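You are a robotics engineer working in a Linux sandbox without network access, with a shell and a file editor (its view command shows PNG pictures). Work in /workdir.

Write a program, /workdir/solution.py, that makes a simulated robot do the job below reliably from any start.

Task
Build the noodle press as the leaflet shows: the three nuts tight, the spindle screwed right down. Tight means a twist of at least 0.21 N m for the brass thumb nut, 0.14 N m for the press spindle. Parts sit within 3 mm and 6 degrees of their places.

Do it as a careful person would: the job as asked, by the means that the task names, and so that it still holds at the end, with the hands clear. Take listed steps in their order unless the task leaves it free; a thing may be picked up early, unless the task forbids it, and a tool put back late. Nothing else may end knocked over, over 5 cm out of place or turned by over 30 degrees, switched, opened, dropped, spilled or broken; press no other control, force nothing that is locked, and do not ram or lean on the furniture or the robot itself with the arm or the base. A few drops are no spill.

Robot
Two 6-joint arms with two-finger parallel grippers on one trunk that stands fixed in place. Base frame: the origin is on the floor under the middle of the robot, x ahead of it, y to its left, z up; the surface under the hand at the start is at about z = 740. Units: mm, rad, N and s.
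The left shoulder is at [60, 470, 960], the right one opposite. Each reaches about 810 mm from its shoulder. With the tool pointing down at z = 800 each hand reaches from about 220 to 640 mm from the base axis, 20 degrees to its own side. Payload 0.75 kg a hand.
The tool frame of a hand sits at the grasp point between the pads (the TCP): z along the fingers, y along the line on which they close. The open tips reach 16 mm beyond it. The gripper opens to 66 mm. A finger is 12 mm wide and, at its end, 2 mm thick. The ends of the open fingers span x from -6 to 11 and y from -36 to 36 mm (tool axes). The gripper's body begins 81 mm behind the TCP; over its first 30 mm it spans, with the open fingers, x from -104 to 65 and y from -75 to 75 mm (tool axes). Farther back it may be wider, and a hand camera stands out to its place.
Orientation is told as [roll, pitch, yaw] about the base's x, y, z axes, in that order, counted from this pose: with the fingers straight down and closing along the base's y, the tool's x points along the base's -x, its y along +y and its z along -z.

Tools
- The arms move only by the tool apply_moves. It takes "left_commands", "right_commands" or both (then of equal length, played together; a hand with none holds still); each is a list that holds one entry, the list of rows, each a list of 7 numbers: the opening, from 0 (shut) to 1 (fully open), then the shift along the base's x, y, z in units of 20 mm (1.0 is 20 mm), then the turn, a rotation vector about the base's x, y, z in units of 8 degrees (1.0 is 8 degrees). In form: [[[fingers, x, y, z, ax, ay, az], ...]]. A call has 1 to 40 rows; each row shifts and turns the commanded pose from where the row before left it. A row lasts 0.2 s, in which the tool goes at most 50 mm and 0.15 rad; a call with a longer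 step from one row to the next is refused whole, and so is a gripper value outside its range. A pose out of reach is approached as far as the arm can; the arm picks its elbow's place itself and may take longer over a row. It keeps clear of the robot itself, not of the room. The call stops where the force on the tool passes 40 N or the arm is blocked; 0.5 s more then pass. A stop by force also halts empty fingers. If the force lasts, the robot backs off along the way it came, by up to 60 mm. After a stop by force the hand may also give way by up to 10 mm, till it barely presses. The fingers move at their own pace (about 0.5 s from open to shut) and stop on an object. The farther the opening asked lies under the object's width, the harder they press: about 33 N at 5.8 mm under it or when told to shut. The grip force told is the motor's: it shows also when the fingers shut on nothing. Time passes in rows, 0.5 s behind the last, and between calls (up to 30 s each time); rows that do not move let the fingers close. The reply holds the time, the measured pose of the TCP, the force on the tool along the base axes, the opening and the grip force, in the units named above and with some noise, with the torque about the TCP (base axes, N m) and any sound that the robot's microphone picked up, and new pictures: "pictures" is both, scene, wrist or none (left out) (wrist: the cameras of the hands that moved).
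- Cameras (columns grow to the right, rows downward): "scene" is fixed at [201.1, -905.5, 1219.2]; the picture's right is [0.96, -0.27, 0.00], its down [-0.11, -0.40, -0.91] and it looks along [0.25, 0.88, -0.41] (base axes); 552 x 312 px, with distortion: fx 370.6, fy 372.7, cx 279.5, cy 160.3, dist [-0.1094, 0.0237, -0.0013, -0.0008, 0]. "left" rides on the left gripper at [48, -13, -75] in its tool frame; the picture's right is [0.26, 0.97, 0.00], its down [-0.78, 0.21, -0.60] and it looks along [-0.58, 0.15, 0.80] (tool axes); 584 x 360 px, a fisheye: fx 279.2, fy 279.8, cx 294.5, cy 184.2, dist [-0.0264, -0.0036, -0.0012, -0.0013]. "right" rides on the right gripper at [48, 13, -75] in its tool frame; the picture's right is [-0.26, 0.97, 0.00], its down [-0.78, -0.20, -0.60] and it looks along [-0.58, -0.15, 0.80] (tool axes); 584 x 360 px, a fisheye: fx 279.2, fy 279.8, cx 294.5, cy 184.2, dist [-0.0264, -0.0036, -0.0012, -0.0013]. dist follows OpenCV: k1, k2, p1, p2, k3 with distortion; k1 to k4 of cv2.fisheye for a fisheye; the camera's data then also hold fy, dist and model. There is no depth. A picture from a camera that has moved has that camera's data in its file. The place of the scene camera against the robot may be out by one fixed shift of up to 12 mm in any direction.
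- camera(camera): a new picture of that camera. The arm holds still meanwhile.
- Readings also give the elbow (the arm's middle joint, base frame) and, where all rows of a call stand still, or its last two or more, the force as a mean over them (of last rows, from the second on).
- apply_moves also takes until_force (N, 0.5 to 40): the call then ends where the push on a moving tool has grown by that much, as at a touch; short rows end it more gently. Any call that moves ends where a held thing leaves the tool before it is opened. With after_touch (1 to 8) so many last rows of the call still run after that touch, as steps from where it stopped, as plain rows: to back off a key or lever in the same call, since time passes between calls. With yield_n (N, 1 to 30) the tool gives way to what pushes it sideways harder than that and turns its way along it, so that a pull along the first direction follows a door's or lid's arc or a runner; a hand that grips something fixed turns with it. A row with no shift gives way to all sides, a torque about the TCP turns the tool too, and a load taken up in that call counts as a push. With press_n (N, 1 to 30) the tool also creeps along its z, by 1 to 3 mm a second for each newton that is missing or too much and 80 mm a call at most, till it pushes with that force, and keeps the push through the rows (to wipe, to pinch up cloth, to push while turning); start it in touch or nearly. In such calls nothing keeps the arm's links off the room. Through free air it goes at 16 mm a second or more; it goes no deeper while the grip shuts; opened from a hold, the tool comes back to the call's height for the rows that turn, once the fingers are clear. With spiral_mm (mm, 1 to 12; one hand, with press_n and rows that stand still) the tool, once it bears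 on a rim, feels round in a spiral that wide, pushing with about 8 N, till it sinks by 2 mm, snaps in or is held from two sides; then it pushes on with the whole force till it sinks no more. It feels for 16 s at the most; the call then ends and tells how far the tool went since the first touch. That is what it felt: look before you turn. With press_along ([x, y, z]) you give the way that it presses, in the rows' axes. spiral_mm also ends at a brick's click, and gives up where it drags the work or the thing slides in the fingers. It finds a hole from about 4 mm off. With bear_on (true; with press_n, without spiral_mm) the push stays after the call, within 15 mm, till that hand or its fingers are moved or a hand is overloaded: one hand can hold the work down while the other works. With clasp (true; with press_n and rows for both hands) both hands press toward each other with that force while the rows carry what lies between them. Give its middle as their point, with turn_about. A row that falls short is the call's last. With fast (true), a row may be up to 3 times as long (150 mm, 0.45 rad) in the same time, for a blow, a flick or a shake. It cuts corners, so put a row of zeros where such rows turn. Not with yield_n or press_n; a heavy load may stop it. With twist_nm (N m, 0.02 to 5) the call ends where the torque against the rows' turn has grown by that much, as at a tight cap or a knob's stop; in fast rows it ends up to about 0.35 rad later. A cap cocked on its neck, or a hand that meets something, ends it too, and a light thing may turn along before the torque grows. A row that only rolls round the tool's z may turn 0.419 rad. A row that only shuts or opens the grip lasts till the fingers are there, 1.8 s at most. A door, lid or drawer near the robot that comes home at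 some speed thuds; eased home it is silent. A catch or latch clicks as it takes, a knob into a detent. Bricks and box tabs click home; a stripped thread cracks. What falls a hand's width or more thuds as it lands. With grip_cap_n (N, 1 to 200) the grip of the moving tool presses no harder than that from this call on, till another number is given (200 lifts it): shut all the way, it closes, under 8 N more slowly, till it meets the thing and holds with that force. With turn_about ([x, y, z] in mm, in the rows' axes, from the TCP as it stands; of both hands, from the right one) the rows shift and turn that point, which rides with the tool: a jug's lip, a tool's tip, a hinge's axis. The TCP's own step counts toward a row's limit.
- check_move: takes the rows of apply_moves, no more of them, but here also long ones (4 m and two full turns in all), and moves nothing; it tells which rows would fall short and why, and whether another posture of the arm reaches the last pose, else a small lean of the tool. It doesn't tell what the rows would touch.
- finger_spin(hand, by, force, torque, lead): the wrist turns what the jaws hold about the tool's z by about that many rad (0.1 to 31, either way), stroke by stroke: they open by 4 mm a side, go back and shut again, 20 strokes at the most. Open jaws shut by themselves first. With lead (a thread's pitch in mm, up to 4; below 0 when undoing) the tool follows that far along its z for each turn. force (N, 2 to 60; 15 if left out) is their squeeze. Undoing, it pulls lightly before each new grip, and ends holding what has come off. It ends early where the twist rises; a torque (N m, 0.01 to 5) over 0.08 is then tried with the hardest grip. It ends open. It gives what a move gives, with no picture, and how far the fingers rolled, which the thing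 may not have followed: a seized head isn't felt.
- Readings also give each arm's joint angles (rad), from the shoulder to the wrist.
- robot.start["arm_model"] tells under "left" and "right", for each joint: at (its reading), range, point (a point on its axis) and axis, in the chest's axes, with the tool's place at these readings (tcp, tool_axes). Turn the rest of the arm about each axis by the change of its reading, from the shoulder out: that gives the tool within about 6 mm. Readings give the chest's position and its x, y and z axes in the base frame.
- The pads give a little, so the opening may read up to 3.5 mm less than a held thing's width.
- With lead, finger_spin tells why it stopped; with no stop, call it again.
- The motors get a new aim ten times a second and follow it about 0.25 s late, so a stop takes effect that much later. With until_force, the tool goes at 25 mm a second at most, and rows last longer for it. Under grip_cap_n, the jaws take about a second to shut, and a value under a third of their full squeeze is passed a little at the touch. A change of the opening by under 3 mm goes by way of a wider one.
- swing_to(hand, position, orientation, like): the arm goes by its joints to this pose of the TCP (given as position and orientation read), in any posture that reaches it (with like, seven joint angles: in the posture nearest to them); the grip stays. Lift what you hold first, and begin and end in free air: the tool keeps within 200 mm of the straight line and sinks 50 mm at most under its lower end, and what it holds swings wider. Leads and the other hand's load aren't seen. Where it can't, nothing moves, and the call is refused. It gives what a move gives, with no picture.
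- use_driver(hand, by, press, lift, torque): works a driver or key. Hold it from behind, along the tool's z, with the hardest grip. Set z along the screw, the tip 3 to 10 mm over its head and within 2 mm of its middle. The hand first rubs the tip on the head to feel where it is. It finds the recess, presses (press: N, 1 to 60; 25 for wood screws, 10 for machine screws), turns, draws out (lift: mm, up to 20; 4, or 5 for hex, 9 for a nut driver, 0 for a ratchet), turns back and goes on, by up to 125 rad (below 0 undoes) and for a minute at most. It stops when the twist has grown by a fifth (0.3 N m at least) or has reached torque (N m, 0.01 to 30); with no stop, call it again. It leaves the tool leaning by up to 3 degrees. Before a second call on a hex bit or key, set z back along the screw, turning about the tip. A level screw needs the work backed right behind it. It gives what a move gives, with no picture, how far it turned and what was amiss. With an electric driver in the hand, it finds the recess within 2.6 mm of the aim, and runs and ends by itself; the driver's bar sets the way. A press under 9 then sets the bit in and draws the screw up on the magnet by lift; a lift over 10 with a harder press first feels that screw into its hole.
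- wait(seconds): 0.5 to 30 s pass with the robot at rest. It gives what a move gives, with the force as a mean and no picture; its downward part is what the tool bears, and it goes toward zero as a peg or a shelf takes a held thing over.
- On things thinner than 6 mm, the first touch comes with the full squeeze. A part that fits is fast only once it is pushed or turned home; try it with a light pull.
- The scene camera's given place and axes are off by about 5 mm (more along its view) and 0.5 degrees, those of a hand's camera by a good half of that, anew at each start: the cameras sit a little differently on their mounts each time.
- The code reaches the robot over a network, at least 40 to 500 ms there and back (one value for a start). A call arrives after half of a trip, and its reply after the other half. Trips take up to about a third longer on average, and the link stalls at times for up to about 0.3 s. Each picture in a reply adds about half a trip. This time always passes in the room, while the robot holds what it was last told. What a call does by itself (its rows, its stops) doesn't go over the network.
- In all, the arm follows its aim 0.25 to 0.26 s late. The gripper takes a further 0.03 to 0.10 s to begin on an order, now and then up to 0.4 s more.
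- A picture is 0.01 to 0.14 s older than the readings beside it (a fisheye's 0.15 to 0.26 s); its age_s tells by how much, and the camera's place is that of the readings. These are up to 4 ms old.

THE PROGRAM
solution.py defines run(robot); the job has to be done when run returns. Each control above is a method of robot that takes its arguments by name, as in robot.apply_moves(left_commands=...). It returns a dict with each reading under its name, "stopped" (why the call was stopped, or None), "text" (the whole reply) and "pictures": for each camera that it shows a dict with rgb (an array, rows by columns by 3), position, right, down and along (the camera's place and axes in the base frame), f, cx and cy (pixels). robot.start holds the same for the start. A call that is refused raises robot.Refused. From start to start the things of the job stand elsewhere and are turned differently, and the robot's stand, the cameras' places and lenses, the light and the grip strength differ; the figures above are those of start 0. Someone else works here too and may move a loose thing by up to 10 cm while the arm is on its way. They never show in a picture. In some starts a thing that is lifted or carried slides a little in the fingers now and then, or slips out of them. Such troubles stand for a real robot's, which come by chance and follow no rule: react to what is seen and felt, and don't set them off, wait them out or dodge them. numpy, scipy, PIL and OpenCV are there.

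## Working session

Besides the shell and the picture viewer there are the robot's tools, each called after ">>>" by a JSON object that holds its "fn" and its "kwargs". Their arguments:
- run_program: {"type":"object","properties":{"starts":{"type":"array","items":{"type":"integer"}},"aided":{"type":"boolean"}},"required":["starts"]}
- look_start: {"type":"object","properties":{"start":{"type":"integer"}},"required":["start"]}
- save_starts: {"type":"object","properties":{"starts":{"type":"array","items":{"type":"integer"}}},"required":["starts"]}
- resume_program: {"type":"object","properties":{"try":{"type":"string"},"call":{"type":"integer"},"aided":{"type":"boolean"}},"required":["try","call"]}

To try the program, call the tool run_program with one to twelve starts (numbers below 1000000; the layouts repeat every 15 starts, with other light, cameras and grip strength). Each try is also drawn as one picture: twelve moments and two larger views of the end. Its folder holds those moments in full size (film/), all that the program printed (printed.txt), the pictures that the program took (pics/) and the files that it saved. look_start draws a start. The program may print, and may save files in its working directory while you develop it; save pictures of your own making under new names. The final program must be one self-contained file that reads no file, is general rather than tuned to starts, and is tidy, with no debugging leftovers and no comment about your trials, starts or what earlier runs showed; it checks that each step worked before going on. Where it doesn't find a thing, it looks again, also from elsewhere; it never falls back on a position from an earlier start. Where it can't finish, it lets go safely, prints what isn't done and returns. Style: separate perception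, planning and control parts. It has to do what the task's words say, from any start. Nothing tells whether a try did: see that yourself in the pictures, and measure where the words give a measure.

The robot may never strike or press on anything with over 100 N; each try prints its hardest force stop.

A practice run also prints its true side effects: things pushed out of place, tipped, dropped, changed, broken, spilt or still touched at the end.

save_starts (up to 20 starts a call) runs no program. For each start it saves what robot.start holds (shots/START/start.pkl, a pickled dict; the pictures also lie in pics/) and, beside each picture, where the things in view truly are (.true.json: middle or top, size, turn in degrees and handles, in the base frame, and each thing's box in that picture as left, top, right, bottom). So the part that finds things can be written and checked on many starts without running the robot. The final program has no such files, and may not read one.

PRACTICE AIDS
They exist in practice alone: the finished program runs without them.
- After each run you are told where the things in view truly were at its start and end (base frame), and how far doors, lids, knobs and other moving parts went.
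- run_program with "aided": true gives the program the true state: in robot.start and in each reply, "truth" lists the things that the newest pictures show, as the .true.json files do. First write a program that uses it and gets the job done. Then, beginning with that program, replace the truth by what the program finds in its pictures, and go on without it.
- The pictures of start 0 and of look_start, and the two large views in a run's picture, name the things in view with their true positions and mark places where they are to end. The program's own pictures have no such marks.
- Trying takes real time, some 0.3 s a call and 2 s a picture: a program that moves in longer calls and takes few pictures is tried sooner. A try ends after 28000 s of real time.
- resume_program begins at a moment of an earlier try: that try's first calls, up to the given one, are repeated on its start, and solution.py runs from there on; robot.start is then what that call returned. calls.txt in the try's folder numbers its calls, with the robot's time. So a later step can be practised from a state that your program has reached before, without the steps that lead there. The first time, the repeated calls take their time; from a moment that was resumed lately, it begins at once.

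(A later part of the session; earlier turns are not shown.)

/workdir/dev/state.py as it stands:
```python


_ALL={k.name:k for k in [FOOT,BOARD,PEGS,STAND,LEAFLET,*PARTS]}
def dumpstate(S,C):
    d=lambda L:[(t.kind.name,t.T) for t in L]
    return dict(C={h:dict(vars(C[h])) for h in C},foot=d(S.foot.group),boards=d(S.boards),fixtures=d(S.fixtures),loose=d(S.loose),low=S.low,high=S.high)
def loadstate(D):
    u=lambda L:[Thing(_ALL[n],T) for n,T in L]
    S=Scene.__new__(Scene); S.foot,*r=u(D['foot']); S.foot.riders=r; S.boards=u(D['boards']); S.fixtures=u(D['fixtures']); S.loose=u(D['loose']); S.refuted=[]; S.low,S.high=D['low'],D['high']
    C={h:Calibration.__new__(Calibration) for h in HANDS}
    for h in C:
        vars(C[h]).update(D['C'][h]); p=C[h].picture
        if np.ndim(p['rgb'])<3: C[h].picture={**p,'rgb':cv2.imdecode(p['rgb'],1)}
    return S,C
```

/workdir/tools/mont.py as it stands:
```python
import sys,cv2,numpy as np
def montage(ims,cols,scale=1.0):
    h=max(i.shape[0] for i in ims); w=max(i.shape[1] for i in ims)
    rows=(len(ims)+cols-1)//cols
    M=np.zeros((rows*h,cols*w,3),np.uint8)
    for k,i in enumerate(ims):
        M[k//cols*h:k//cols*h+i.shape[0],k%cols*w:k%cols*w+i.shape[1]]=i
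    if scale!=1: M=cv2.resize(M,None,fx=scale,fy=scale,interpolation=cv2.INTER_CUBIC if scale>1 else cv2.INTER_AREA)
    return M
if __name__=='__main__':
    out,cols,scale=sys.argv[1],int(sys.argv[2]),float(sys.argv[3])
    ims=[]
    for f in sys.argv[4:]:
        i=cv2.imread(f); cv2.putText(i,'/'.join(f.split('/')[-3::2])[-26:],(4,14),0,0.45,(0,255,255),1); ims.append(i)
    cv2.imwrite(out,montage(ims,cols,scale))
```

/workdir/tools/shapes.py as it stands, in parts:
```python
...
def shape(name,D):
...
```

View /workdir/runs/025_start137/film.png

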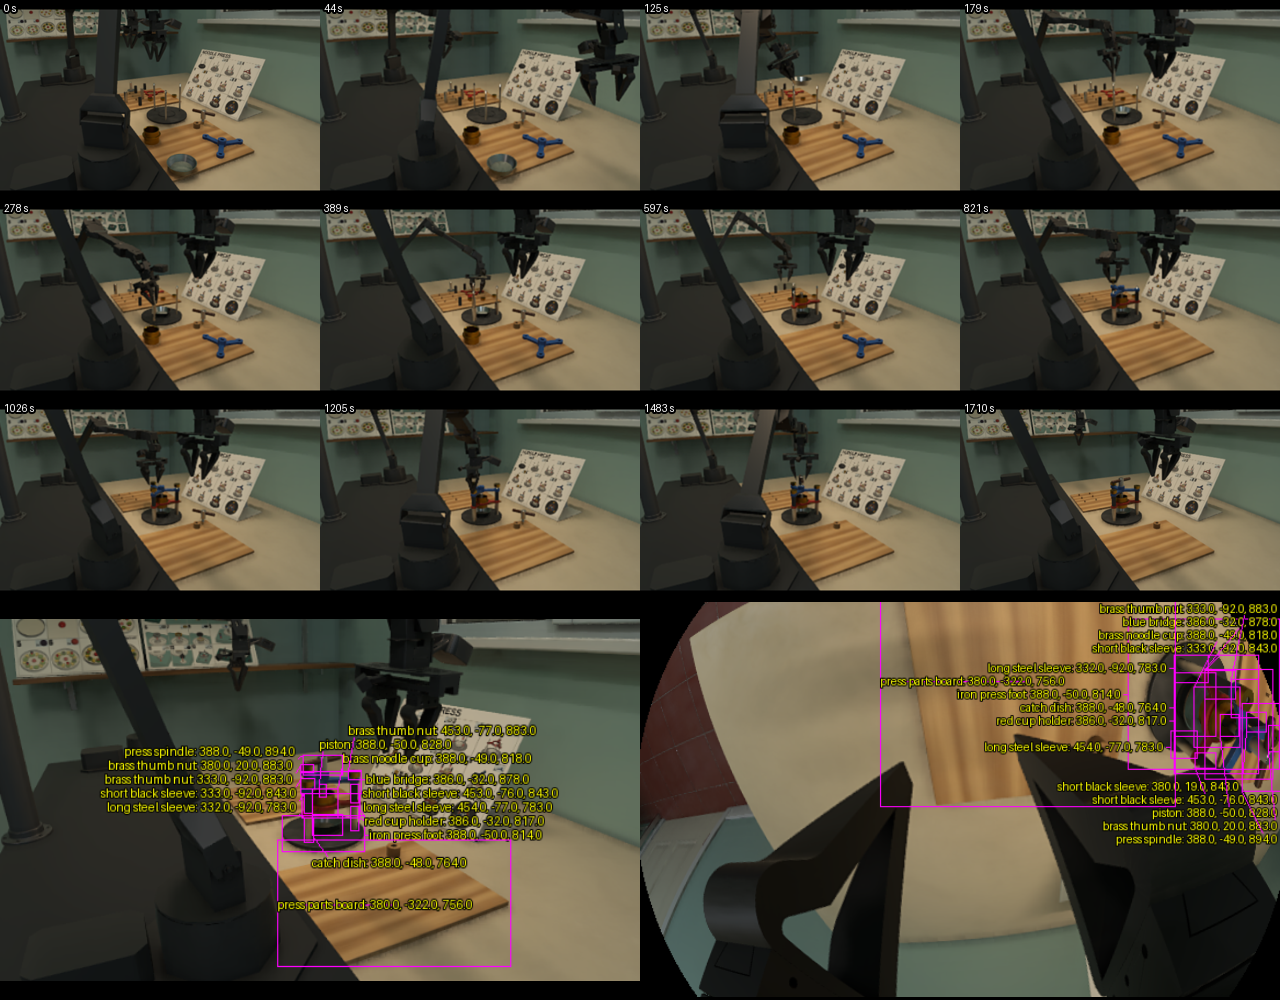

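```bash
cd /workdir && for s in 137 138 142 143; do echo $s; ls runs/025_start$s/pics/*.png | wc -l; ls runs/025_start$s/pics/*.png | xargs -n1 basename | tr '\n' ' '; echo; done; cat runs/025_start137/pics/825_right.json
```

```text
137
104
000_left.png 000_right.png 000_scene.png 002_left.png 003_right.png 006_left.png 007_right.png 009_left.png 010_right.png 013_left.png 014_right.png 017_left.png 018_right.png 021_left.png 022_right.png 024_left.png 025_right.png 028_left.png 029_right.png 031_left.png 032_right.png 038_right.png 050_right.png 053_right.png 061_right.png 063_right.png 069_right.png 073_right.png 077_left.png 084_left.png 093_left.png 105_left.png 107_left.png 114_left.png 121_left.png 148_left.png 150_left.png 156_left.png 161_left.png 165_right.png 172_right.png 176_right.png 187_right.png 190_left.png 198_left.png 205_left.png 216_left.png 219_right.png 225_right.png 227_right.png 234_right.png 240_right.png 243_left.png 250_left.png 252_left.png 260_left.png 265_left.png 268_left.png 274_left.png 280_left.png 287_left.png 290_left.png 295_left.png 302_left.png 320_left.png 322_left.png 328_left.png 335_left.png 338_right.png 344_right.png 351_right.png 358_right.png 360_right.png 365_right.png 368_right.png 373_right.png 376_left.png 381_left.png 389_left.png 391_left.png 394_left.png 396_left.png 401_left.png 406_left.png 409_left.png 412_left.png 419_left.png 424_left.png 427_right.png 434_right.png 438_right.png 441_right.png 444_left.png 523_left.png 527_right.png 591_right.png 593_right.png 672_right.png 676_right.png 683_right.png 689_right.png 693_right.png 696_right.png 825_right.png 
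138
110
000_left.png 000_right.png 000_scene.png 002_left.png 003_right.png 006_left.png 007_right.png 009_left.png 010_right.png 013_left.png 014_right.png 017_left.png 018_right.png 021_left.png 022_right.png 024_left.png 025_right.png 028_left.png 029_right.png 031_left.png 033_right.png 037_left.png 053_left.png 056_left.png 075_left.png 080_right.png 089_right.png 091_right.png 097_right.png 101_right.png 105_left.png 111_left.png 114_left.png 120_left.png 130_left.png 132_left.png 142_left.png 144_left.png 146_left.png 149_left.png 153_left.png 160_left.png 166_left.png 177_left.png 179_left.png 188_left.png 193_left.png 213_left.png 215_left.png 223_left.png 229_left.png 237_left.png 241_right.png 249_right.png 252_right.png 254_right.png 260_right.png 267_right.png 270_left.png 277_left.png 279_left.png 282_left.png 287_left.png 289_left.png 296_left.png 300_left.png 307_left.png 309_left.png 316_left.png 322_left.png 330_left.png 332_left.png 339_left.png 342_left.png 354_left.png 357_right.png 364_right.png 367_right.png 374_right.png 378_right.png 382_left.png 389_left.png 394_left.png 396_left.png 404_left.png 407_left.png 409_left.png 414_left.png 421_left.png 425_left.png 427_left.png 434_left.png 440_left.png 443_left.png 445_left.png 525_left.png 527_left.png 601_left.png 605_right.png 683_right.png 689_right.png 691_right.png 693_right.png 695_right.png 697_right.png 707_right.png 710_right.png 714_right.png 717_left.png 848_left.png 
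142
128
000_left.png 000_right.png 000_scene.png 002_left.png 003_right.png 006_left.png 007_right.png 009_left.png 010_right.png 013_left.png 014_right.png 017_left.png 018_right.png 021_left.png 022_right.png 024_left.png 025_right.png 028_left.png 029_right.png 031_left.png 032_right.png 036_left.png 046_left.png 053_left.png 057_right.png 071_right.png 075_right.png 083_right.png 085_right.png 092_right.png 096_right.png 100_left.png 107_left.png 114_left.png 125_left.png 129_right.png 142_left.png 145_left.png 147_left.png 149_left.png 153_right.png 167_left.png 169_left.png 171_left.png 173_left.png 176_left.png 182_left.png 189_left.png 199_left.png 202_left.png 208_left.png 213_left.png 217_right.png 226_right.png 229_right.png 236_right.png 249_right.png 252_left.png 260_left.png 263_left.png 268_left.png 276_left.png 280_right.png 289_right.png 291_right.png 294_right.png 296_right.png 298_right.png 303_right.png 306_right.png 311_right.png 316_right.png 319_left.png 327_left.png 330_left.png 332_left.png 338_left.png 344_left.png 346_left.png 351_left.png 357_left.png 365_left.png 367_left.png 373_left.png 379_left.png 392_left.png 394_left.png 403_left.png 408_left.png 412_right.png 422_right.png 428_right.png 435_right.png 437_right.png 444_right.png 447_right.png 454_right.png 458_right.png 461_left.png 468_left.png 472_left.png 475_left.png 477_left.png 482_left.png 489_left.png 491_left.png 495_left.png 497_left.png 505_left.png 512_left.png 515_left.png 522_left.png 524_left.png 529_left.png 532_left.png 534_left.png 609_left.png 614_right.png 673_right.png 675_right.png 761_right.png 764_right.png 772_right.png 775_right.png 778_right.png 782_right.png 785_right.png 916_right.png 
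143
124
000_left.png 000_right.png 000_scene.png 002_left.png 003_right.png 006_left.png 007_right.png 009_left.png 010_right.png 013_left.png 014_right.png 017_left.png 018_right.png 021_left.png 022_right.png 024_left.png 025_right.png 028_left.png 029_right.png 032_left.png 033_right.png 038_right.png 051_right.png 054_right.png 063_right.png 065_right.png 073_right.png 076_right.png 081_left.png 091_left.png 094_left.png 103_left.png 114_left.png 117_left.png 128_left.png 131_left.png 133_left.png 135_left.png 139_right.png 145_right.png 151_right.png 162_right.png 166_left.png 172_left.png 175_left.png 180_left.png 196_left.png 199_left.png 209_left.png 215_left.png 223_left.png 226_right.png 233_right.png 236_right.png 238_right.png 242_right.png 248_right.png 251_left.png 259_left.png 261_left.png 265_left.png 270_left.png 272_left.png 279_left.png 286_left.png 294_left.png 296_left.png 306_left.png 312_left.png 316_right.png 319_right.png 327_right.png 334_right.png 341_right.png 344_left.png 353_left.png 358_left.png 361_left.png 370_left.png 375_left.png 378_right.png 385_right.png 390_right.png 401_right.png 404_right.png 410_right.png 416_right.png 421_right.png 424_left.png 433_left.png 440_left.png 442_left.png 450_left.png 452_left.png 456_left.png 458_left.png 460_left.png 467_left.png 470_left.png 472_left.png 479_left.png 485_left.png 488_left.png 491_left.png 500_left.png 506_left.png 509_right.png 517_right.png 520_right.png 527_right.png 530_right.png 533_left.png 608_left.png 612_right.png 678_right.png 680_right.png 748_right.png 751_right.png 757_right.png 760_right.png 767_right.png 771_right.png 773_right.png 897_right.png 
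{"position": [435.7, -81.1, 1036.2], "right": [-0.4905, -0.8714, 0.0123], "down": [-0.6548, 0.3778, 0.6547], "along": [-0.5751, 0.313, -0.7558], "f": 279.2, "cx": 294.5, "cy": 184.2, "fy": 279.8, "dist": [-0.0264, -0.0036, -0.0012, -0.0013], "model": "fisheye", "age_s": 0.243}
```

```bash
cd /workdir && python - <<'E'
import cv2,numpy as np
sel={137:['243_left','265_left','290_left','376_left'],138:['270_left','289_left','309_left','382_left'],142:['319_left','344_left','365_left','461_left'],143:['251_left','272_left','296_left','424_left']}
rows=[]
for s,l in sel.items():
    r=[]
    for n in l:
        im=cv2.imread(f'runs/025_start{s}/pics/{n}.png'); im=cv2.resize(im,None,fx=.8,fy=.8)
        cv2.putText(im,f'{s} {n}',(5,15),0,.5,(0,255,255),1); r.append(im)
    rows.append(np.hstack(r))
cv2.imwrite('view/chk025.png',np.vstack(rows))
E
```

```text
(no output)
```

View /workdir/view/chk025.png

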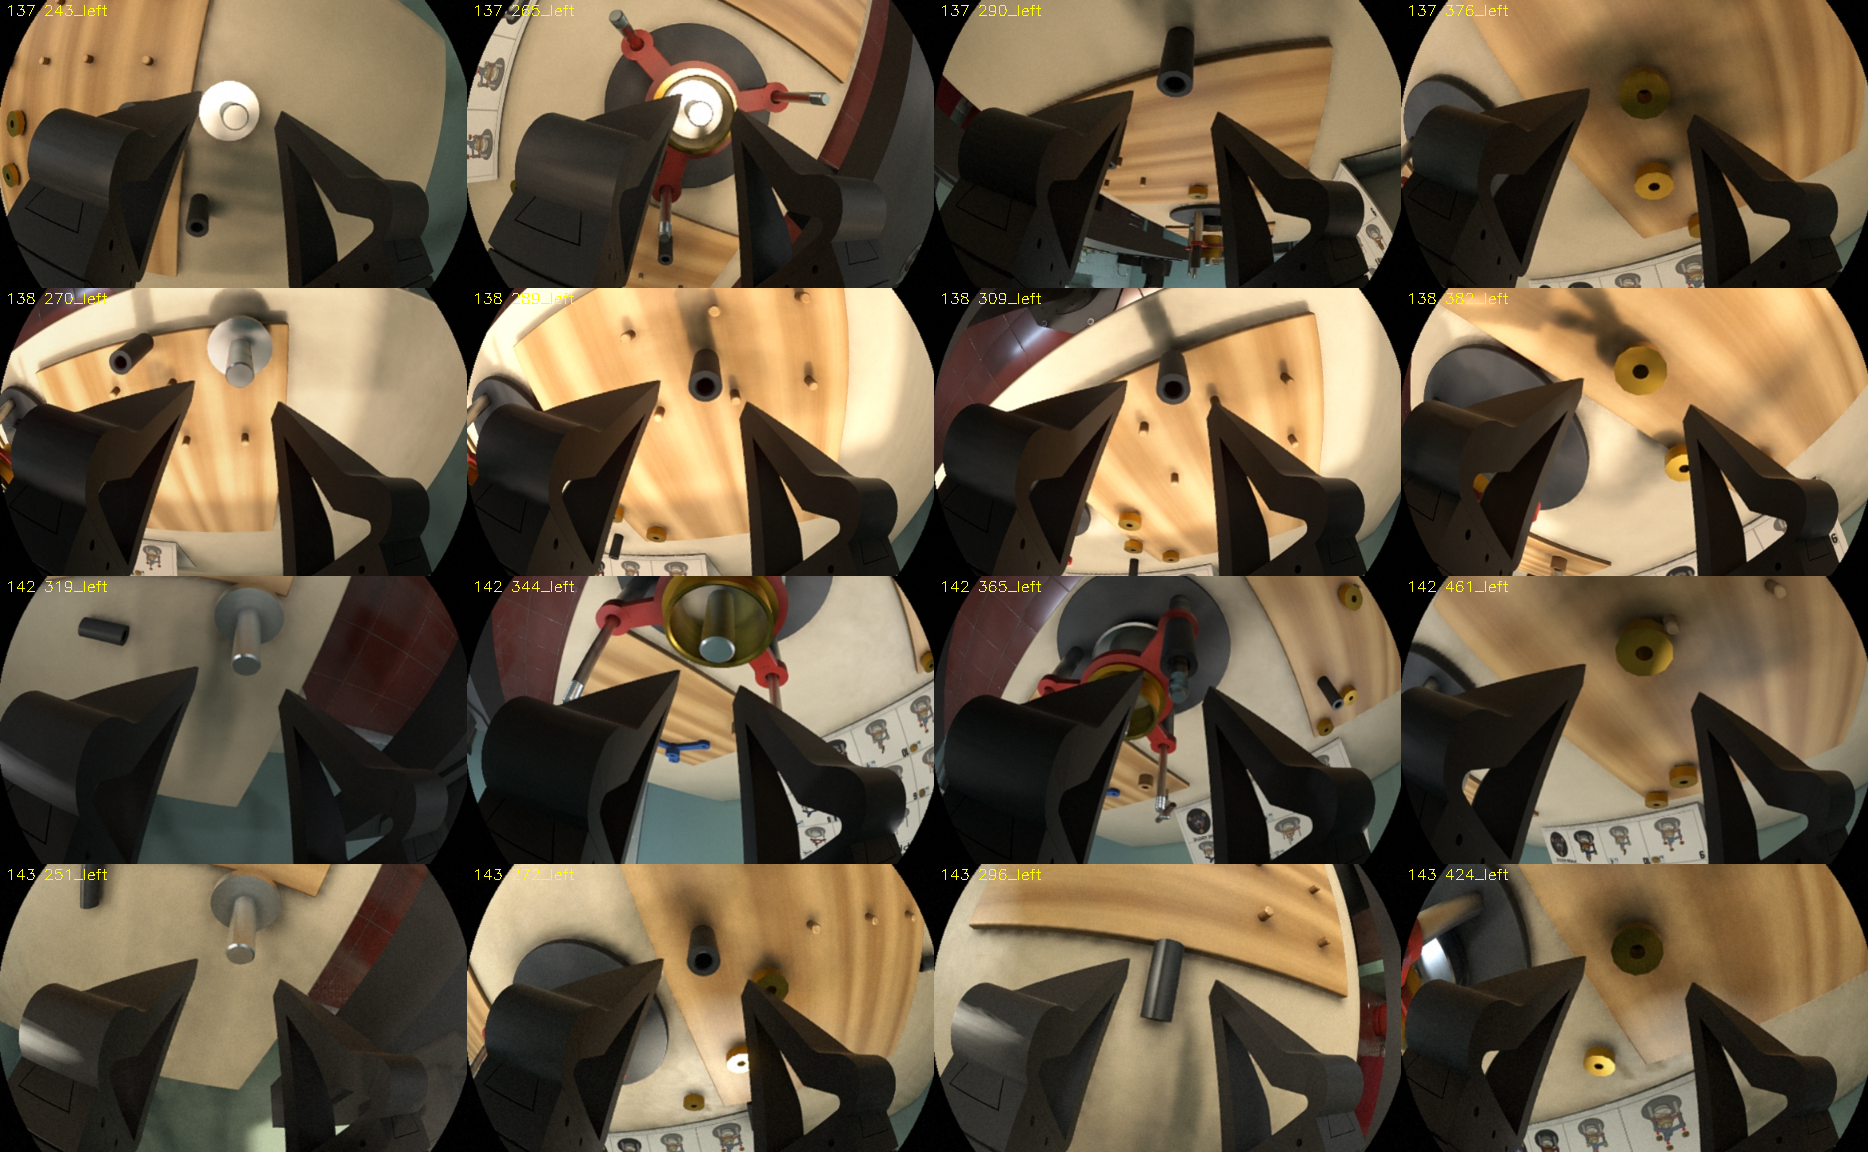

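```bash
cd /workdir && python - <<'E'
import cv2,numpy as np
sel={137:['114_left','187_right','198_left','205_left'],138:['120_left','177_left','213_left','223_left'],142:['125_left','199_left','249_right','260_left'],143:['114_left','196_left','209_left','401_right']}
rows=[]
for s,l in sel.items():
    r=[]
    for n in l:
        im=cv2.imread(f'runs/025_start{s}/pics/{n}.png'); im=cv2.resize(im,None,fx=.8,fy=.8)
        cv2.putText(im,f'{s} {n}',(5,15),0,.5,(0,255,255),1); r.append(im)
    rows.append(np.hstack(r))
cv2.imwrite('view/chk025b.png',np.vstack(rows))
rows=[]
import glob
ims=[]
for s in range(135,147):
    f=sorted(glob.glob(f'runs/025_start{s}/film/11_*.png'))[0]
    im=cv2.imread(f); print(s,im.shape)
    h,w=im.shape[:2]
    c=im[int(h*.25):int(h*.85),int(w*.3):int(w*.8)]
    c=cv2.resize(c,(480,324),interpolation=cv2.INTER_CUBIC); cv2.putText(c,str(s),(5,15),0,.5,(0,255,255),1); ims.append(c)
cv2.imwrite('view/ends025.png',np.vstack([np.hstack(ims[i:i+4]) for i in (0,4,8)]))
E
```

```text
135 (400, 640, 3)
136 (400, 640, 3)
137 (400, 640, 3)
138 (400, 640, 3)
139 (400, 640, 3)
140 (400, 640, 3)
141 (400, 640, 3)
142 (400, 640, 3)
143 (400, 640, 3)
144 (400, 640, 3)
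145 (400, 640, 3)
146 (400, 640, 3)
```

View /workdir/view/chk025b.png

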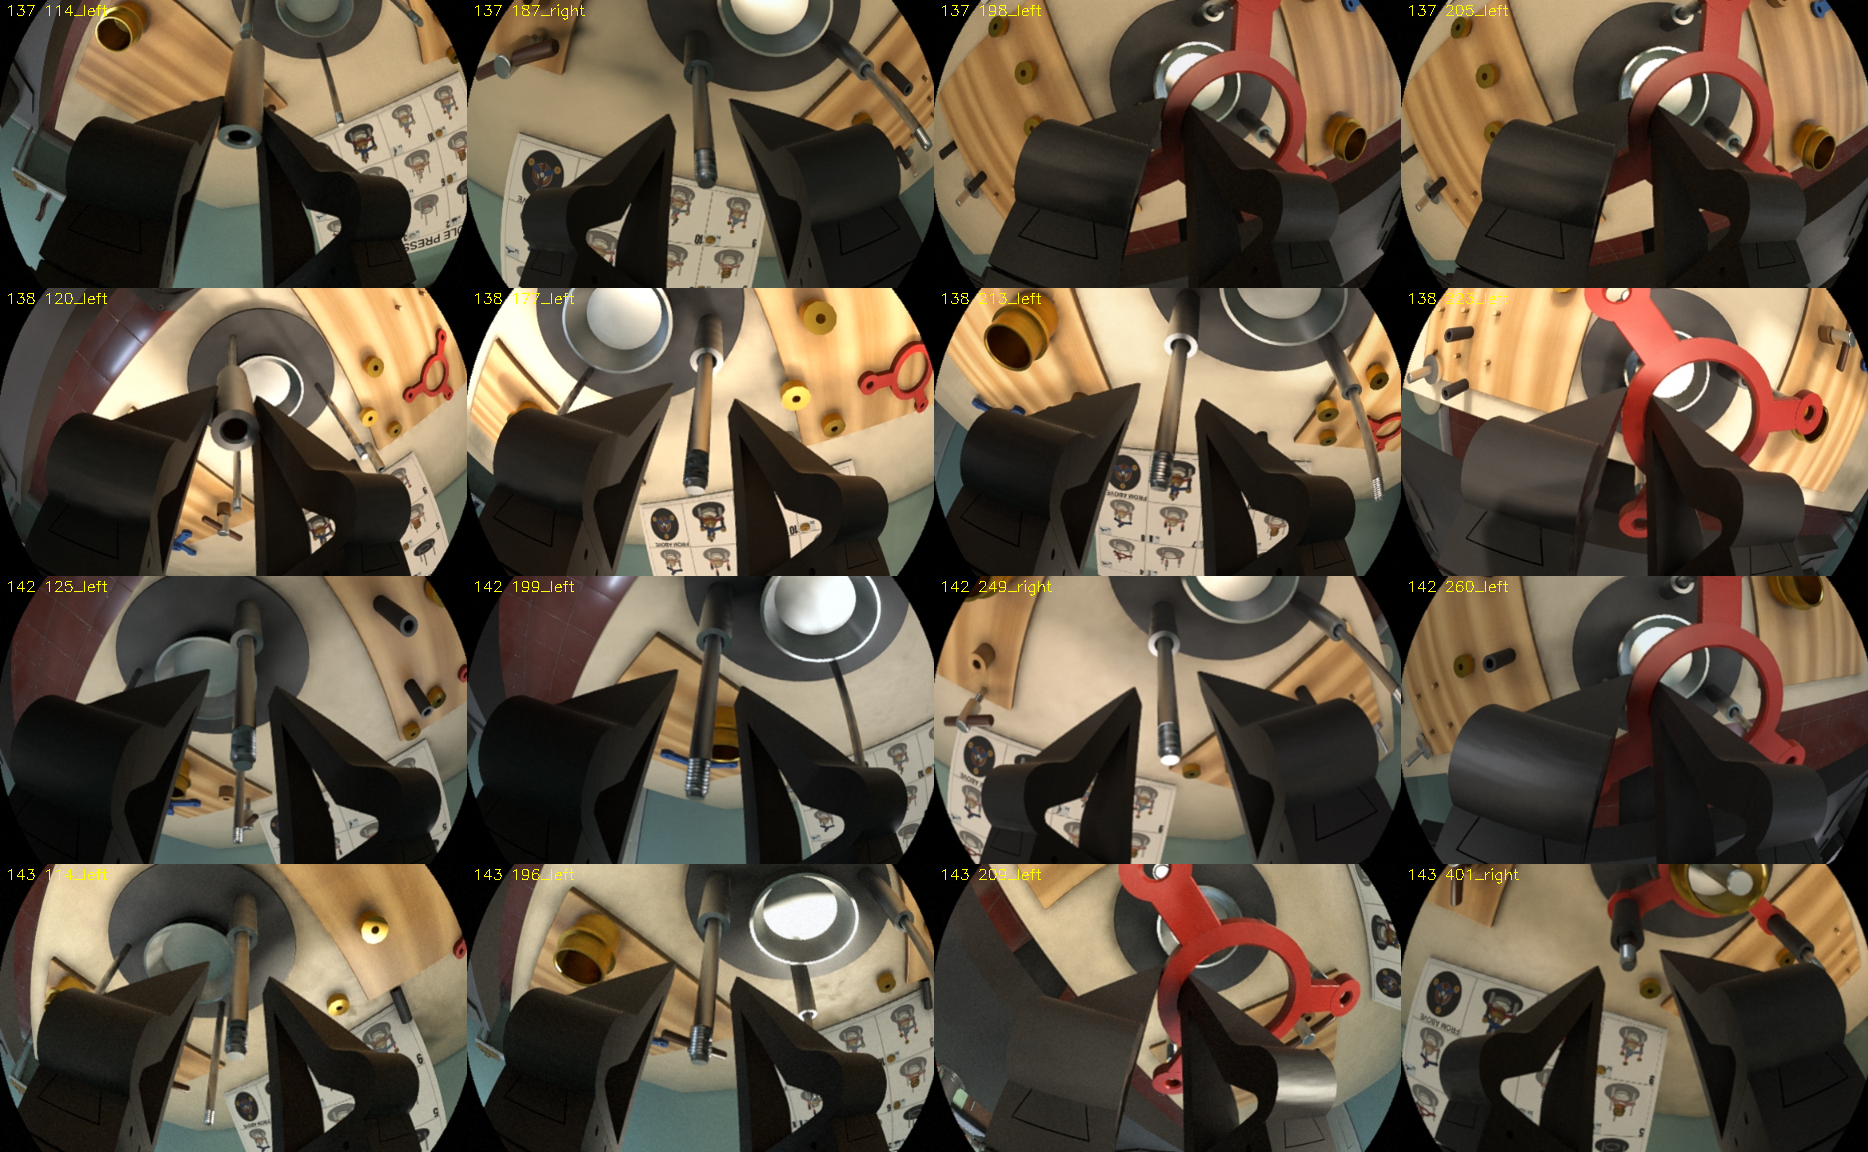

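View /workdir/view/ends025.png

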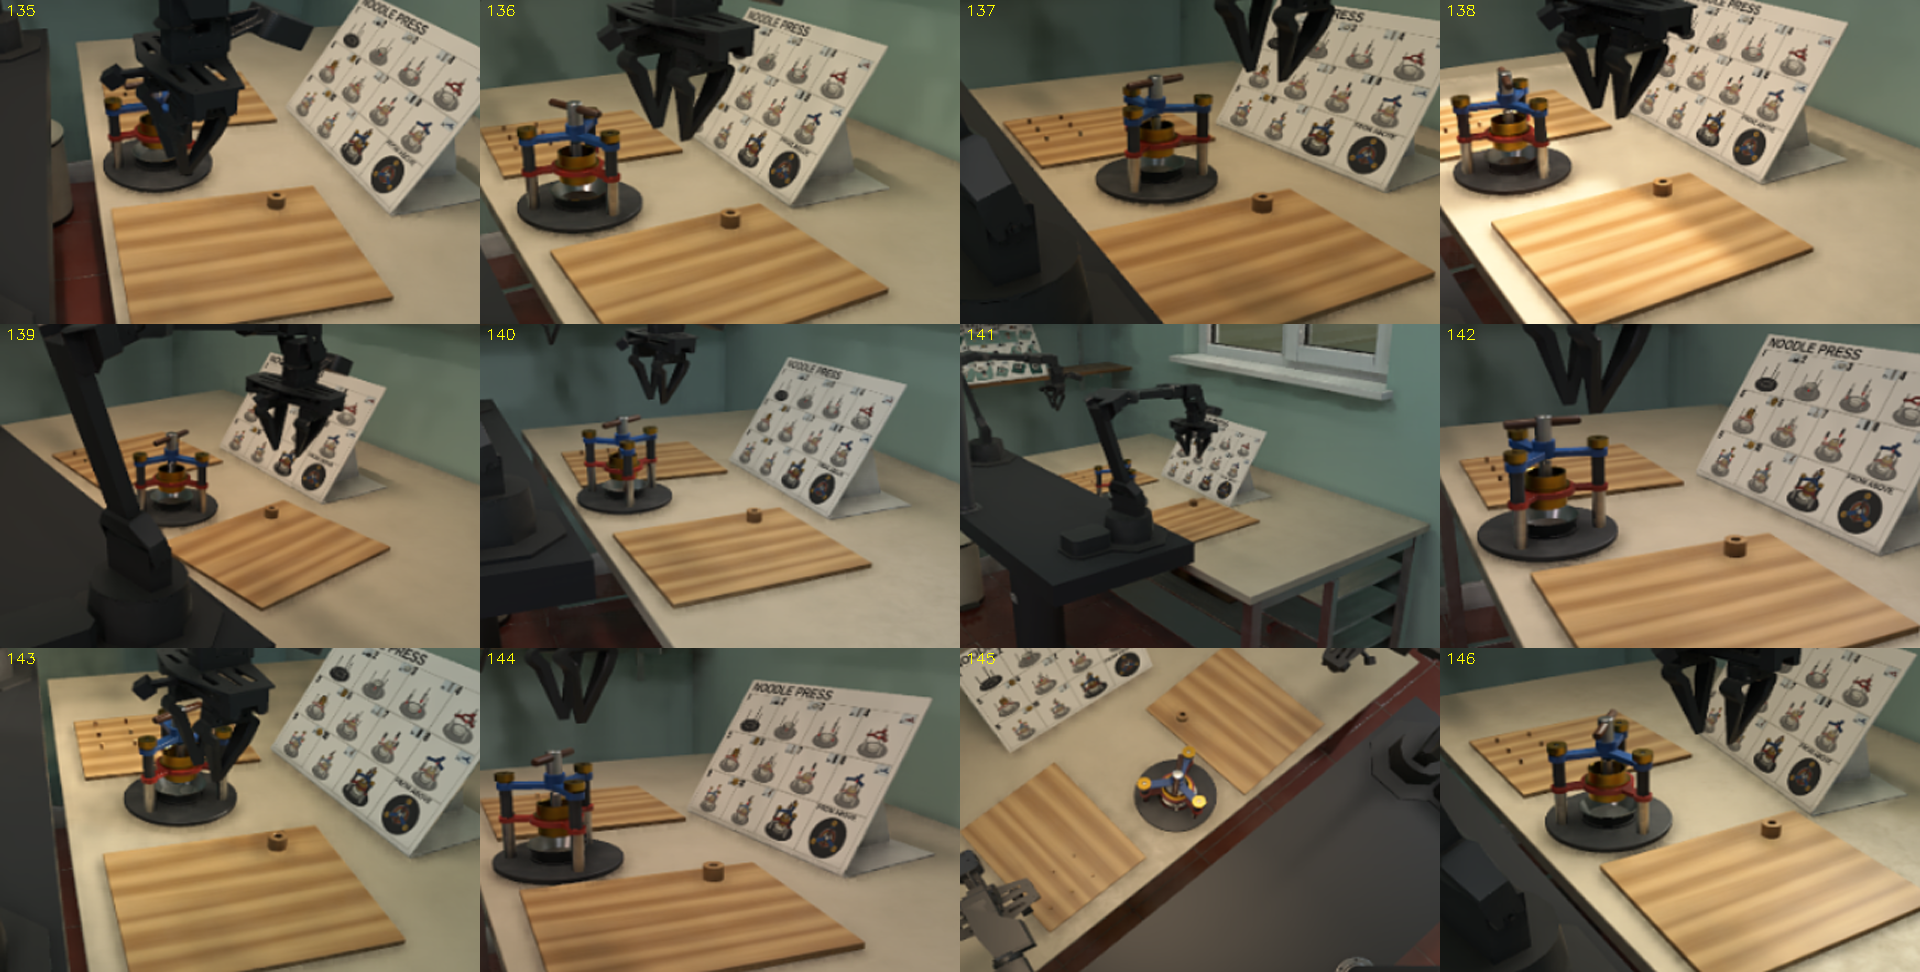

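```bash
cd /workdir && ls runs | grep 024; cat tools/raw.py; grep -n "torque\|twist" runs/024_start121/trace.txt | head -20
```

```text
024_start120
024_start121
024_start124
024_start125
024_start127
024_start128
024_start129
024_start130
024_start131
024_start132
024_start133
024_start134
exec(open('/workdir/tools/dev.py').read())
R=Run(sys.argv[1]); 
for rng in sys.argv[2:]:
  lo,hi=map(int,rng.split('-')); S,C=R.state(lo)
  for n in range(lo,hi+1):
    name,k,r=R.L[n-R.first]
    if name=='camera':
        print(n,'cam'); continue
    for h in HANDS:
        if h+'_commands' in k:
            rows=np.array(k[h+'_commands'][0]); q=joint_reading(r,h); T=C[h].tool(q)
            print(n,h[0],len(rows),'cmd',(rows[:,1:4].sum(0)*20).round(1),(rows[:,4:].sum(0)*8).round(1),'at',T[:3,3].round(1),'q',q.round(3),'F',r[h+'_contact_force'],'T',r[h+'_wrist_torque'],'w',r[h+'_gripper_width'],'STOP'*bool(r['stopped']))
  print()
350: 473 1017.3    stroke [('-2.80', '0.07', 'w28.0', '(1.0,0.3,6.3)(0.3,0.0,0.9)')] {'twist_nm': 0.19}
352: 479 1028.4    stroke [('-2.80', '0.14', 'w27.2', '(1.1,1.6,3.7)(0.4,0.2,1.2)')] {'twist_nm': 0.19}
354: 487 1044.7    stroke [('-2.80', '0.07', 'w28.0', '(0.8,0.4,3.2)(0.3,0.3,0.9)')] {'twist_nm': 0.19}
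356: 493 1056.4    stroke [('-2.80', '0.09', 'w27.2', '(0.9,-0.8,1.3)(-0.2,0.5,1.4)')] {'twist_nm': 0.19}
358: 501 1072.0    stroke [('-2.80', '0.09', 'w28.0', '(0.8,-0.6,0.2)(-0.1,0.6,0.9)')] {'twist_nm': 0.19}
360: 509 1088.6    stroke [('-2.80', '0.09', 'w27.6', '(0.9,-0.9,2.4)(-0.1,0.6,0.7)')] {'twist_nm': 0.19}
362: 517 1109.2    stroke [('-1.95', '-0.26', 'w27.2', '(0.0,0.0,0.0)(0.0,0.0,0.0)')] {'twist_nm': 0.19}
363: 517 1109.2    stopped: stopped in row 25 (right hand): the torque grew by the amount asked; the commanded pose is now the measured one ['-0.26'] {'twist_nm': 0.19}
374: 556 1182.0    stroke [('-2.80', '0.10', 'w27.6', '(-0.9,-0.3,-2.2)(0.0,-0.3,1.0)')] {'twist_nm': 0.19}
376: 562 1193.4    stroke [('-2.80', '0.05', 'w28.0', '(-0.6,-0.3,1.8)(-0.3,-0.4,0.7)')] {'twist_nm': 0.19}
378: 571 1211.7    stroke [('-2.80', '0.08', 'w27.6', '(-1.7,0.5,-3.3)(0.6,0.1,0.9)')] {'twist_nm': 0.19}
380: 577 1223.8    stroke [('-2.80', '0.07', 'w28.0', '(0.8,-0.9,4.4)(-0.5,-0.4,0.6)')] {'twist_nm': 0.19}
382: 583 1236.0    stroke [('-2.80', '0.05', 'w27.6', '(-1.0,0.2,0.5)(0.1,-0.2,0.5)')] {'twist_nm': 0.19}
384: 592 1256.5    stroke [('-2.80', '0.09', 'w28.0', '(-0.7,0.2,0.9)(0.1,-0.1,0.4)')] {'twist_nm': 0.19}
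386: 598 1270.8    stroke [('-1.92', '-0.17', 'w27.6', '(0.0,0.0,0.0)(0.0,0.0,0.0)')] {'twist_nm': 0.19}
387: 598 1270.8    stopped: stopped in row 25 (left hand): the torque grew by the amount asked; the commanded pose is now the measured one ['-0.17'] {'twist_nm': 0.19}
415: 641 1353.7    stroke [('2.21', '-0.21', 'w27.6', '(0.0,0.0,0.0)(0.0,0.0,0.0)')] {'twist_nm': 0.19}
416: 641 1353.7    stopped: stopped in row 3 (left hand): the torque grew by the amount asked; the commanded pose is now the measured one ['-0.21'] {'twist_nm': 0.19}
427: 687 1432.3    stroke [('-2.80', '0.07', 'w27.2', '(0.7,-0.5,1.5)(1.4,-0.0,0.4)')] {'twist_nm': 0.19}
429: 693 1443.7    stroke [('-2.80', '0.07', 'w28.0', '(1.1,0.2,-0.0)(1.3,-0.0,0.7)')] {'twist_nm': 0.19}
```

```bash
cd /workdir && cat dev/log.py; cat tools/dev.py | head -60; sed -n 1,80p dev/instr.py
```

```text
import pickle as _pickle, time as _time, traceback as _tb
class _Logged:
    """Development wrapper: records all calls, pictures as PNG."""
    def __init__(s, robot):
        s.r = robot; s.start = robot.start; s.Refused = robot.Refused; s.f = open("log.pk", "wb"); s.n = 0; s.t = 0; s.truth = None
        s.put("start", {}, robot.start)
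    def put(s, name, k, r):
        r = dict(r)
        if r.get("pictures"):
            r["pictures"] = {h: {**p, "rgb": cv2.imencode(".png", np.asarray(p["rgb"]))[1]} for h, p in r["pictures"].items()}
            s.truth = r.get("truth")
        s.t = r.get("time_s", s.t)
        _pickle.dump((name, k, r), s.f); s.f.flush()
    def __getattr__(s, name):
        def call(**k):
            r = getattr(s.r, name)(**k); s.n += 1; s.put(name, k, r); return r
        return call
import glob,pickle,sys,time,os
_src=''.join(open(f).read() for f in sorted(glob.glob('/workdir/src/*.py')))
open('/tmp/all.py','w').write(_src)
exec(compile(_src,'/tmp/all.py','exec'))
exec(open('/workdir/tools/mont.py').read().split('if __name__')[0])
np.set_printoptions(suppress=True,linewidth=200,precision=2)
KINDS={'iron press foot':FOOT,'catch dish':DISH,'long steel sleeve':LONG_SLEEVE,'short black sleeve':SHORT_SLEEVE,'red cup holder':HOLDER,'brass noodle cup':CUP,'piston':PISTON,'blue bridge':BRIDGE,'brass thumb nut':NUT,'press spindle':SPINDLE}
def readlog(run):
    if os.path.exists(run+'/log.pkl'):
        return [('start',{},e[1]) if len(e)==2 else e for e in pickle.load(open(run+'/log.pkl','rb'))]
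    f=open(run+'/log.pk','rb'); L=[]
    while True:
        try: L.append(pickle.load(f))
        except Exception: return L
def picture(p):
    return p if np.ndim(p['rgb'])==3 else {**p,'rgb':cv2.imdecode(p['rgb'],1)}
def loadviews(run,limit=999,first=False):
    L=readlog(run); C={h:Calibration(h,L[0][2]) for h in HANDS}; V=[]; last={}
    for i,(n,k,r) in enumerate(L):
        if 'left_position' in r or 'right_position' in r: last={**last,**r}
        if i==0 and not first: continue
        for h,p in (r.get('pictures') or {}).items():
            if h in HANDS and len(V)<limit:
                v=View(picture(p),C[h],joint_reading(last,h),last[h+'_gripper_width']); v.truth=r.get('truth'); v.call=i; V.append(v)
    return V,C
def truths(V):
    T=[]
    for v in V:
        for t in v.truth or []:
            if not any(u['name']==t['name'] and length(np.subtract(u['centre'],t['centre']))<6 for u in T): T.append(t)
    return T
def truemid(t):
    c=np.array(t['centre'],float)
    if KINDS.get(t['name']) in (HOLDER,BRIDGE): c=c-rot_z(np.radians(t['yaw']))@[0,17.6,0]
    return c
def truething(t):
    k=KINDS[t['name']]; p=truemid(t); p[2]=t['foot_top_z'][0]
    return Thing(k,pose(rot_z(np.radians(t['yaw'])),p))
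def overlay(v,things,sc=1,blockers=None,mask=True,spacing=5):
    im=cv2.resize(v.rgb[...,::-1],None,fx=sc,fy=sc,interpolation=cv2.INTER_CUBIC).copy()
    if mask:
        cs,_=cv2.findContours(cv2.resize(v.clear,None,fx=sc,fy=sc),cv2.RETR_LIST,cv2.CHAIN_APPROX_NONE); cv2.drawContours(im,cs,-1,(255,0,255),1)
    bl=[p for t in things for p in t.group if p.kind is not BOARD] if blockers is None else blockers
    for o in things:
        for q in (v.project(v.edges(o,bl,spacing)[0])+.5)*sc-.5: cv2.circle(im,(int(q[0]*8),int(q[1]*8)),6,(0,255,0),-1,cv2.LINE_AA,3)
    return im
SURV=sorted(glob.glob('/workdir/runs/01[34]_start*'))
def ground(run):
    V,C=loadviews(run,16)
    for h in HANDS: calibrate_mount([v for v in V if v.calibration.hand==h])
    for v in V: v.place()
    foot,boards=find_ground(V); return V,C,foot,boards
def cached(run):
    f='/tmp/g_%s.pk'%os.path.basename(run)
    if not os.path.exists(f):
        V,C,foot,boards=ground(run); l=find_leaflet(V,boards)
        pickle.dump(({h:vars(C[h]) for h in C},[v.twist for v in V],[t.T for t in [foot,l,*boards]]),open(f,'wb'))
    c,tw,Ts=pickle.load(open(f,'rb')); V,C=loadviews(run,16)
    for h in C: vars(C[h]).update(c[h])
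    for v,t in zip(V,tw): v.twist=t; v.place()


# ---- development instrumentation
import base64 as _b64, zlib as _zlib
np.set_printoptions(suppress=True, linewidth=220, precision=1)
_R = [None]; _F = open("trace.txt", "w"); _cpu = [_time.process_time()]
_NAMES = {'iron press foot':FOOT,'catch dish':DISH,'long steel sleeve':LONG_SLEEVE,'short black sleeve':SHORT_SLEEVE,'red cup holder':HOLDER,'brass noodle cup':CUP,'piston':PISTON,'blue bridge':BRIDGE,'brass thumb nut':NUT,'press spindle':SPINDLE}
def _say(*a):
    r = _R[0]; print("%4d %6.1f" % (r.n, r.t), *a, file=_F, flush=True)
def _v(x, d=1): return "(" + ",".join("%.*f" % (d, t) for t in x) + ")"
def _tw(t): return _v(t[3:]) + _v(np.degrees(t[:3]))
def _true(thing):
    best = None
    for t in _R[0].truth or []:
        if _NAMES.get(t["name"]) is thing.kind:
            c = np.array(t["centre"], float)
            if thing.kind in (HOLDER, BRIDGE): c = c - rot_z(np.radians(t["yaw"])) @ [0, 17.6, 0]
            d = thing.middle - c
            if best is None or length(d) < length(best[0]): best = d, t
    return "" if best is None else " err%s t%s" % (_v(best[0]), best[1]["tilt"])
def _wrap(cls, name, before=None, after=None):
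    f = getattr(cls, name)
    def g(*a, **k):
        if before: before(*a, **k)
        r = f(*a, **k)
        if after: after(r, *a, **k)
        return r
    setattr(cls, name, g)
_lean = lambda T: round(np.degrees(np.arccos(min(1, -T[2, 2]))))
def _th(t): return "%s %s t%.1f" % (t.kind.name, _v(t.middle), np.degrees(tilt_of(t.T))) + _true(t)
_wrap(Scene, "track", after=lambda r, s, views, thing, *a, **k: _say("    track %.2f" % r, _th(thing)))
_wrap(Scene, "track_held", after=lambda r, s, view, part, in_hand, *a: _say("    held %.2f" % r, _th(part), "slid", _tw(twist_between(in_hand, inverse(view.tool) @ part.T))))
_wrap(Scene, "track_seated", after=lambda r, s, view, part, seat, *a: _say("    seated %.2f" % r, _th(part), "gap", _tw(twist_between(seat, part.T))))
_wrap(Scene, "track_screw", after=lambda r, s, view, part, lowest: _say("    screw %.2f" % r, _th(part), "gap", _tw(twist_between(lowest, part.T))))
_wrap(Scene, "sighting_over", after=lambda r, s, views, kind, seat, *a: _say("    hint %.2f" % r[0], _th(r[1]), "gap", _tw(twist_between(seat, r[1].T))))
_wrap(Job, "tighten", before=lambda s, arm, *a: _TW.clear(), after=lambda r, s, arm, *a: _say("   tighten %.2f" % r, " ".join(_TW), "miss", _tw(arm.miss)))
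_TW = []
_wrap(Arm, "read", after=lambda r, s, reply: _TW.append("%.2f:%.2f:%.1f" % (SIDE[s.hand] * s.q[5], s.twist, s.width)))
_wrap(Job, "pull", after=lambda r, s, arm, tool, shift: _say("   pulled", _v(r), "of", _v(shift)))
_wrap(Job, "sight_seat", after=lambda r, s, arm, *a: _say("   seat gap", _tw(r), "miss", _tw(arm.miss), "w%.1f" % arm.width))
_wrap(Job, "carry_out", before=lambda s, c: _say("CARRY", c.hand, _th(c.part), "lean %d>%d" % (_lean(c.take.T @ c.grip.tool), _lean(c.put.T @ c.grip.tool)), "w%.0f" % c.grip.width, "to", _v(c.put.T[:3, 3], 0), "DOWN" * (c.step is SET_DOWN), "drop", c.put.drop))
_wrap(Job, "draw_foot", before=lambda s, d: _say("DRAG", d.hand, d.rod, _v(d.shift), _v(d.track[-1])))
_wrap(Job, "screw", before=lambda s, p: _say("SCREW", _th(p)))
_wrap(Job, "recover", before=lambda s: _say("RECOVER", s.focus), after=lambda r, s: [_say("   known", _th(t)) for t in s.scene.foot.group + s.scene.loose])
_wrap(Job, "push_in", before=lambda s, arm, *a: _say("  push, miss", _tw(arm.miss)))
_wrap(Job, "enter", before=lambda s, *a: _say("  enter"), after=lambda r, s, *a: _say("  entered"))
_wrap(Arm, "close_on", after=lambda r, s, w: _say("   close", r, "w%.1f" % s.width, "miss", _tw(s.miss)))
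_wrap(Arm, "rows_wiggle", before=lambda s, *a: _say("   wiggle, miss", _tw(s.miss)))
_wrap(Job, "withdraw", before=lambda s, arm, *a: _say("   let go, miss", _tw(arm.miss), "w%.1f" % arm.width))
_wrap(Setback, "__init__", before=lambda s, *a: _say("!! SETBACK", *a))
_play = play
def play(rows, **options):
    r = _play(rows, **options)
    if options: _say("   stroke", [("%.2f" % a.roll, "%.2f" % a.twist, "w%.1f" % a.width, _tw(a.miss)) for a in rows], options)
    if r: _say("   stopped:", r, ["%.2f" % a.twist for a in rows], options)
    return r
def _snapshot(job):
    D = dumpstate(job.scene, {h: a.calibration for h, a in job.arms.items()})
    for h in D["C"]:
        p = D["C"][h]["picture"]; D["C"][h]["picture"] = {**p, "rgb": cv2.imencode(".jpg", np.asarray(p["rgb"]))[1]}
    D["arms"] = {h: {k: v for k, v in vars(a).items() if k not in ("robot", "calibration", "load")} for h, a in job.arms.items()}
    D["job"] = {k: v for k, v in vars(job).items() if k not in ("arms", "scene", "planner", "tight", "recover")}
    D["tight"] = [job.scene.foot.riders.index(p) for p in job.tight if p in job.scene.foot.riders]
    _pickle.dump(D, open("state_%04d.pk" % _R[0].n, "wb"))
    _say("state, cpu %.0f" % (_time.process_time() - _cpu[0]))
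_wrap(Job, "next_step", before=_snapshot)
def run(robot):
    r = _R[0] = _Logged(robot)
    try:
        if _RESUME:
            D = _pickle.loads(_zlib.decompress(_b64.b64decode(_RESUME)))
            scene, C = loadstate(D)
            r.start = {**robot.start, "pictures": {h: C[h].picture for h in HANDS}}
            if "left_position" not in r.start: r.start.update(D["last"])
            job = Job(r); job.scene = scene; r.n = D["n"]
            for h, a in job.arms.items(): vars(a).update(D["arms"][h]); a.calibration = C[h]; a.sent = a.goal, a.command
            vars(job).update(D["job"]); job.planner = Planner(scene, C); job.tight = [scene.foot.riders[i] for i in D["tight"]]
            recover = job.recover
            def first(): job.recover = recover
            job.recover = first
```

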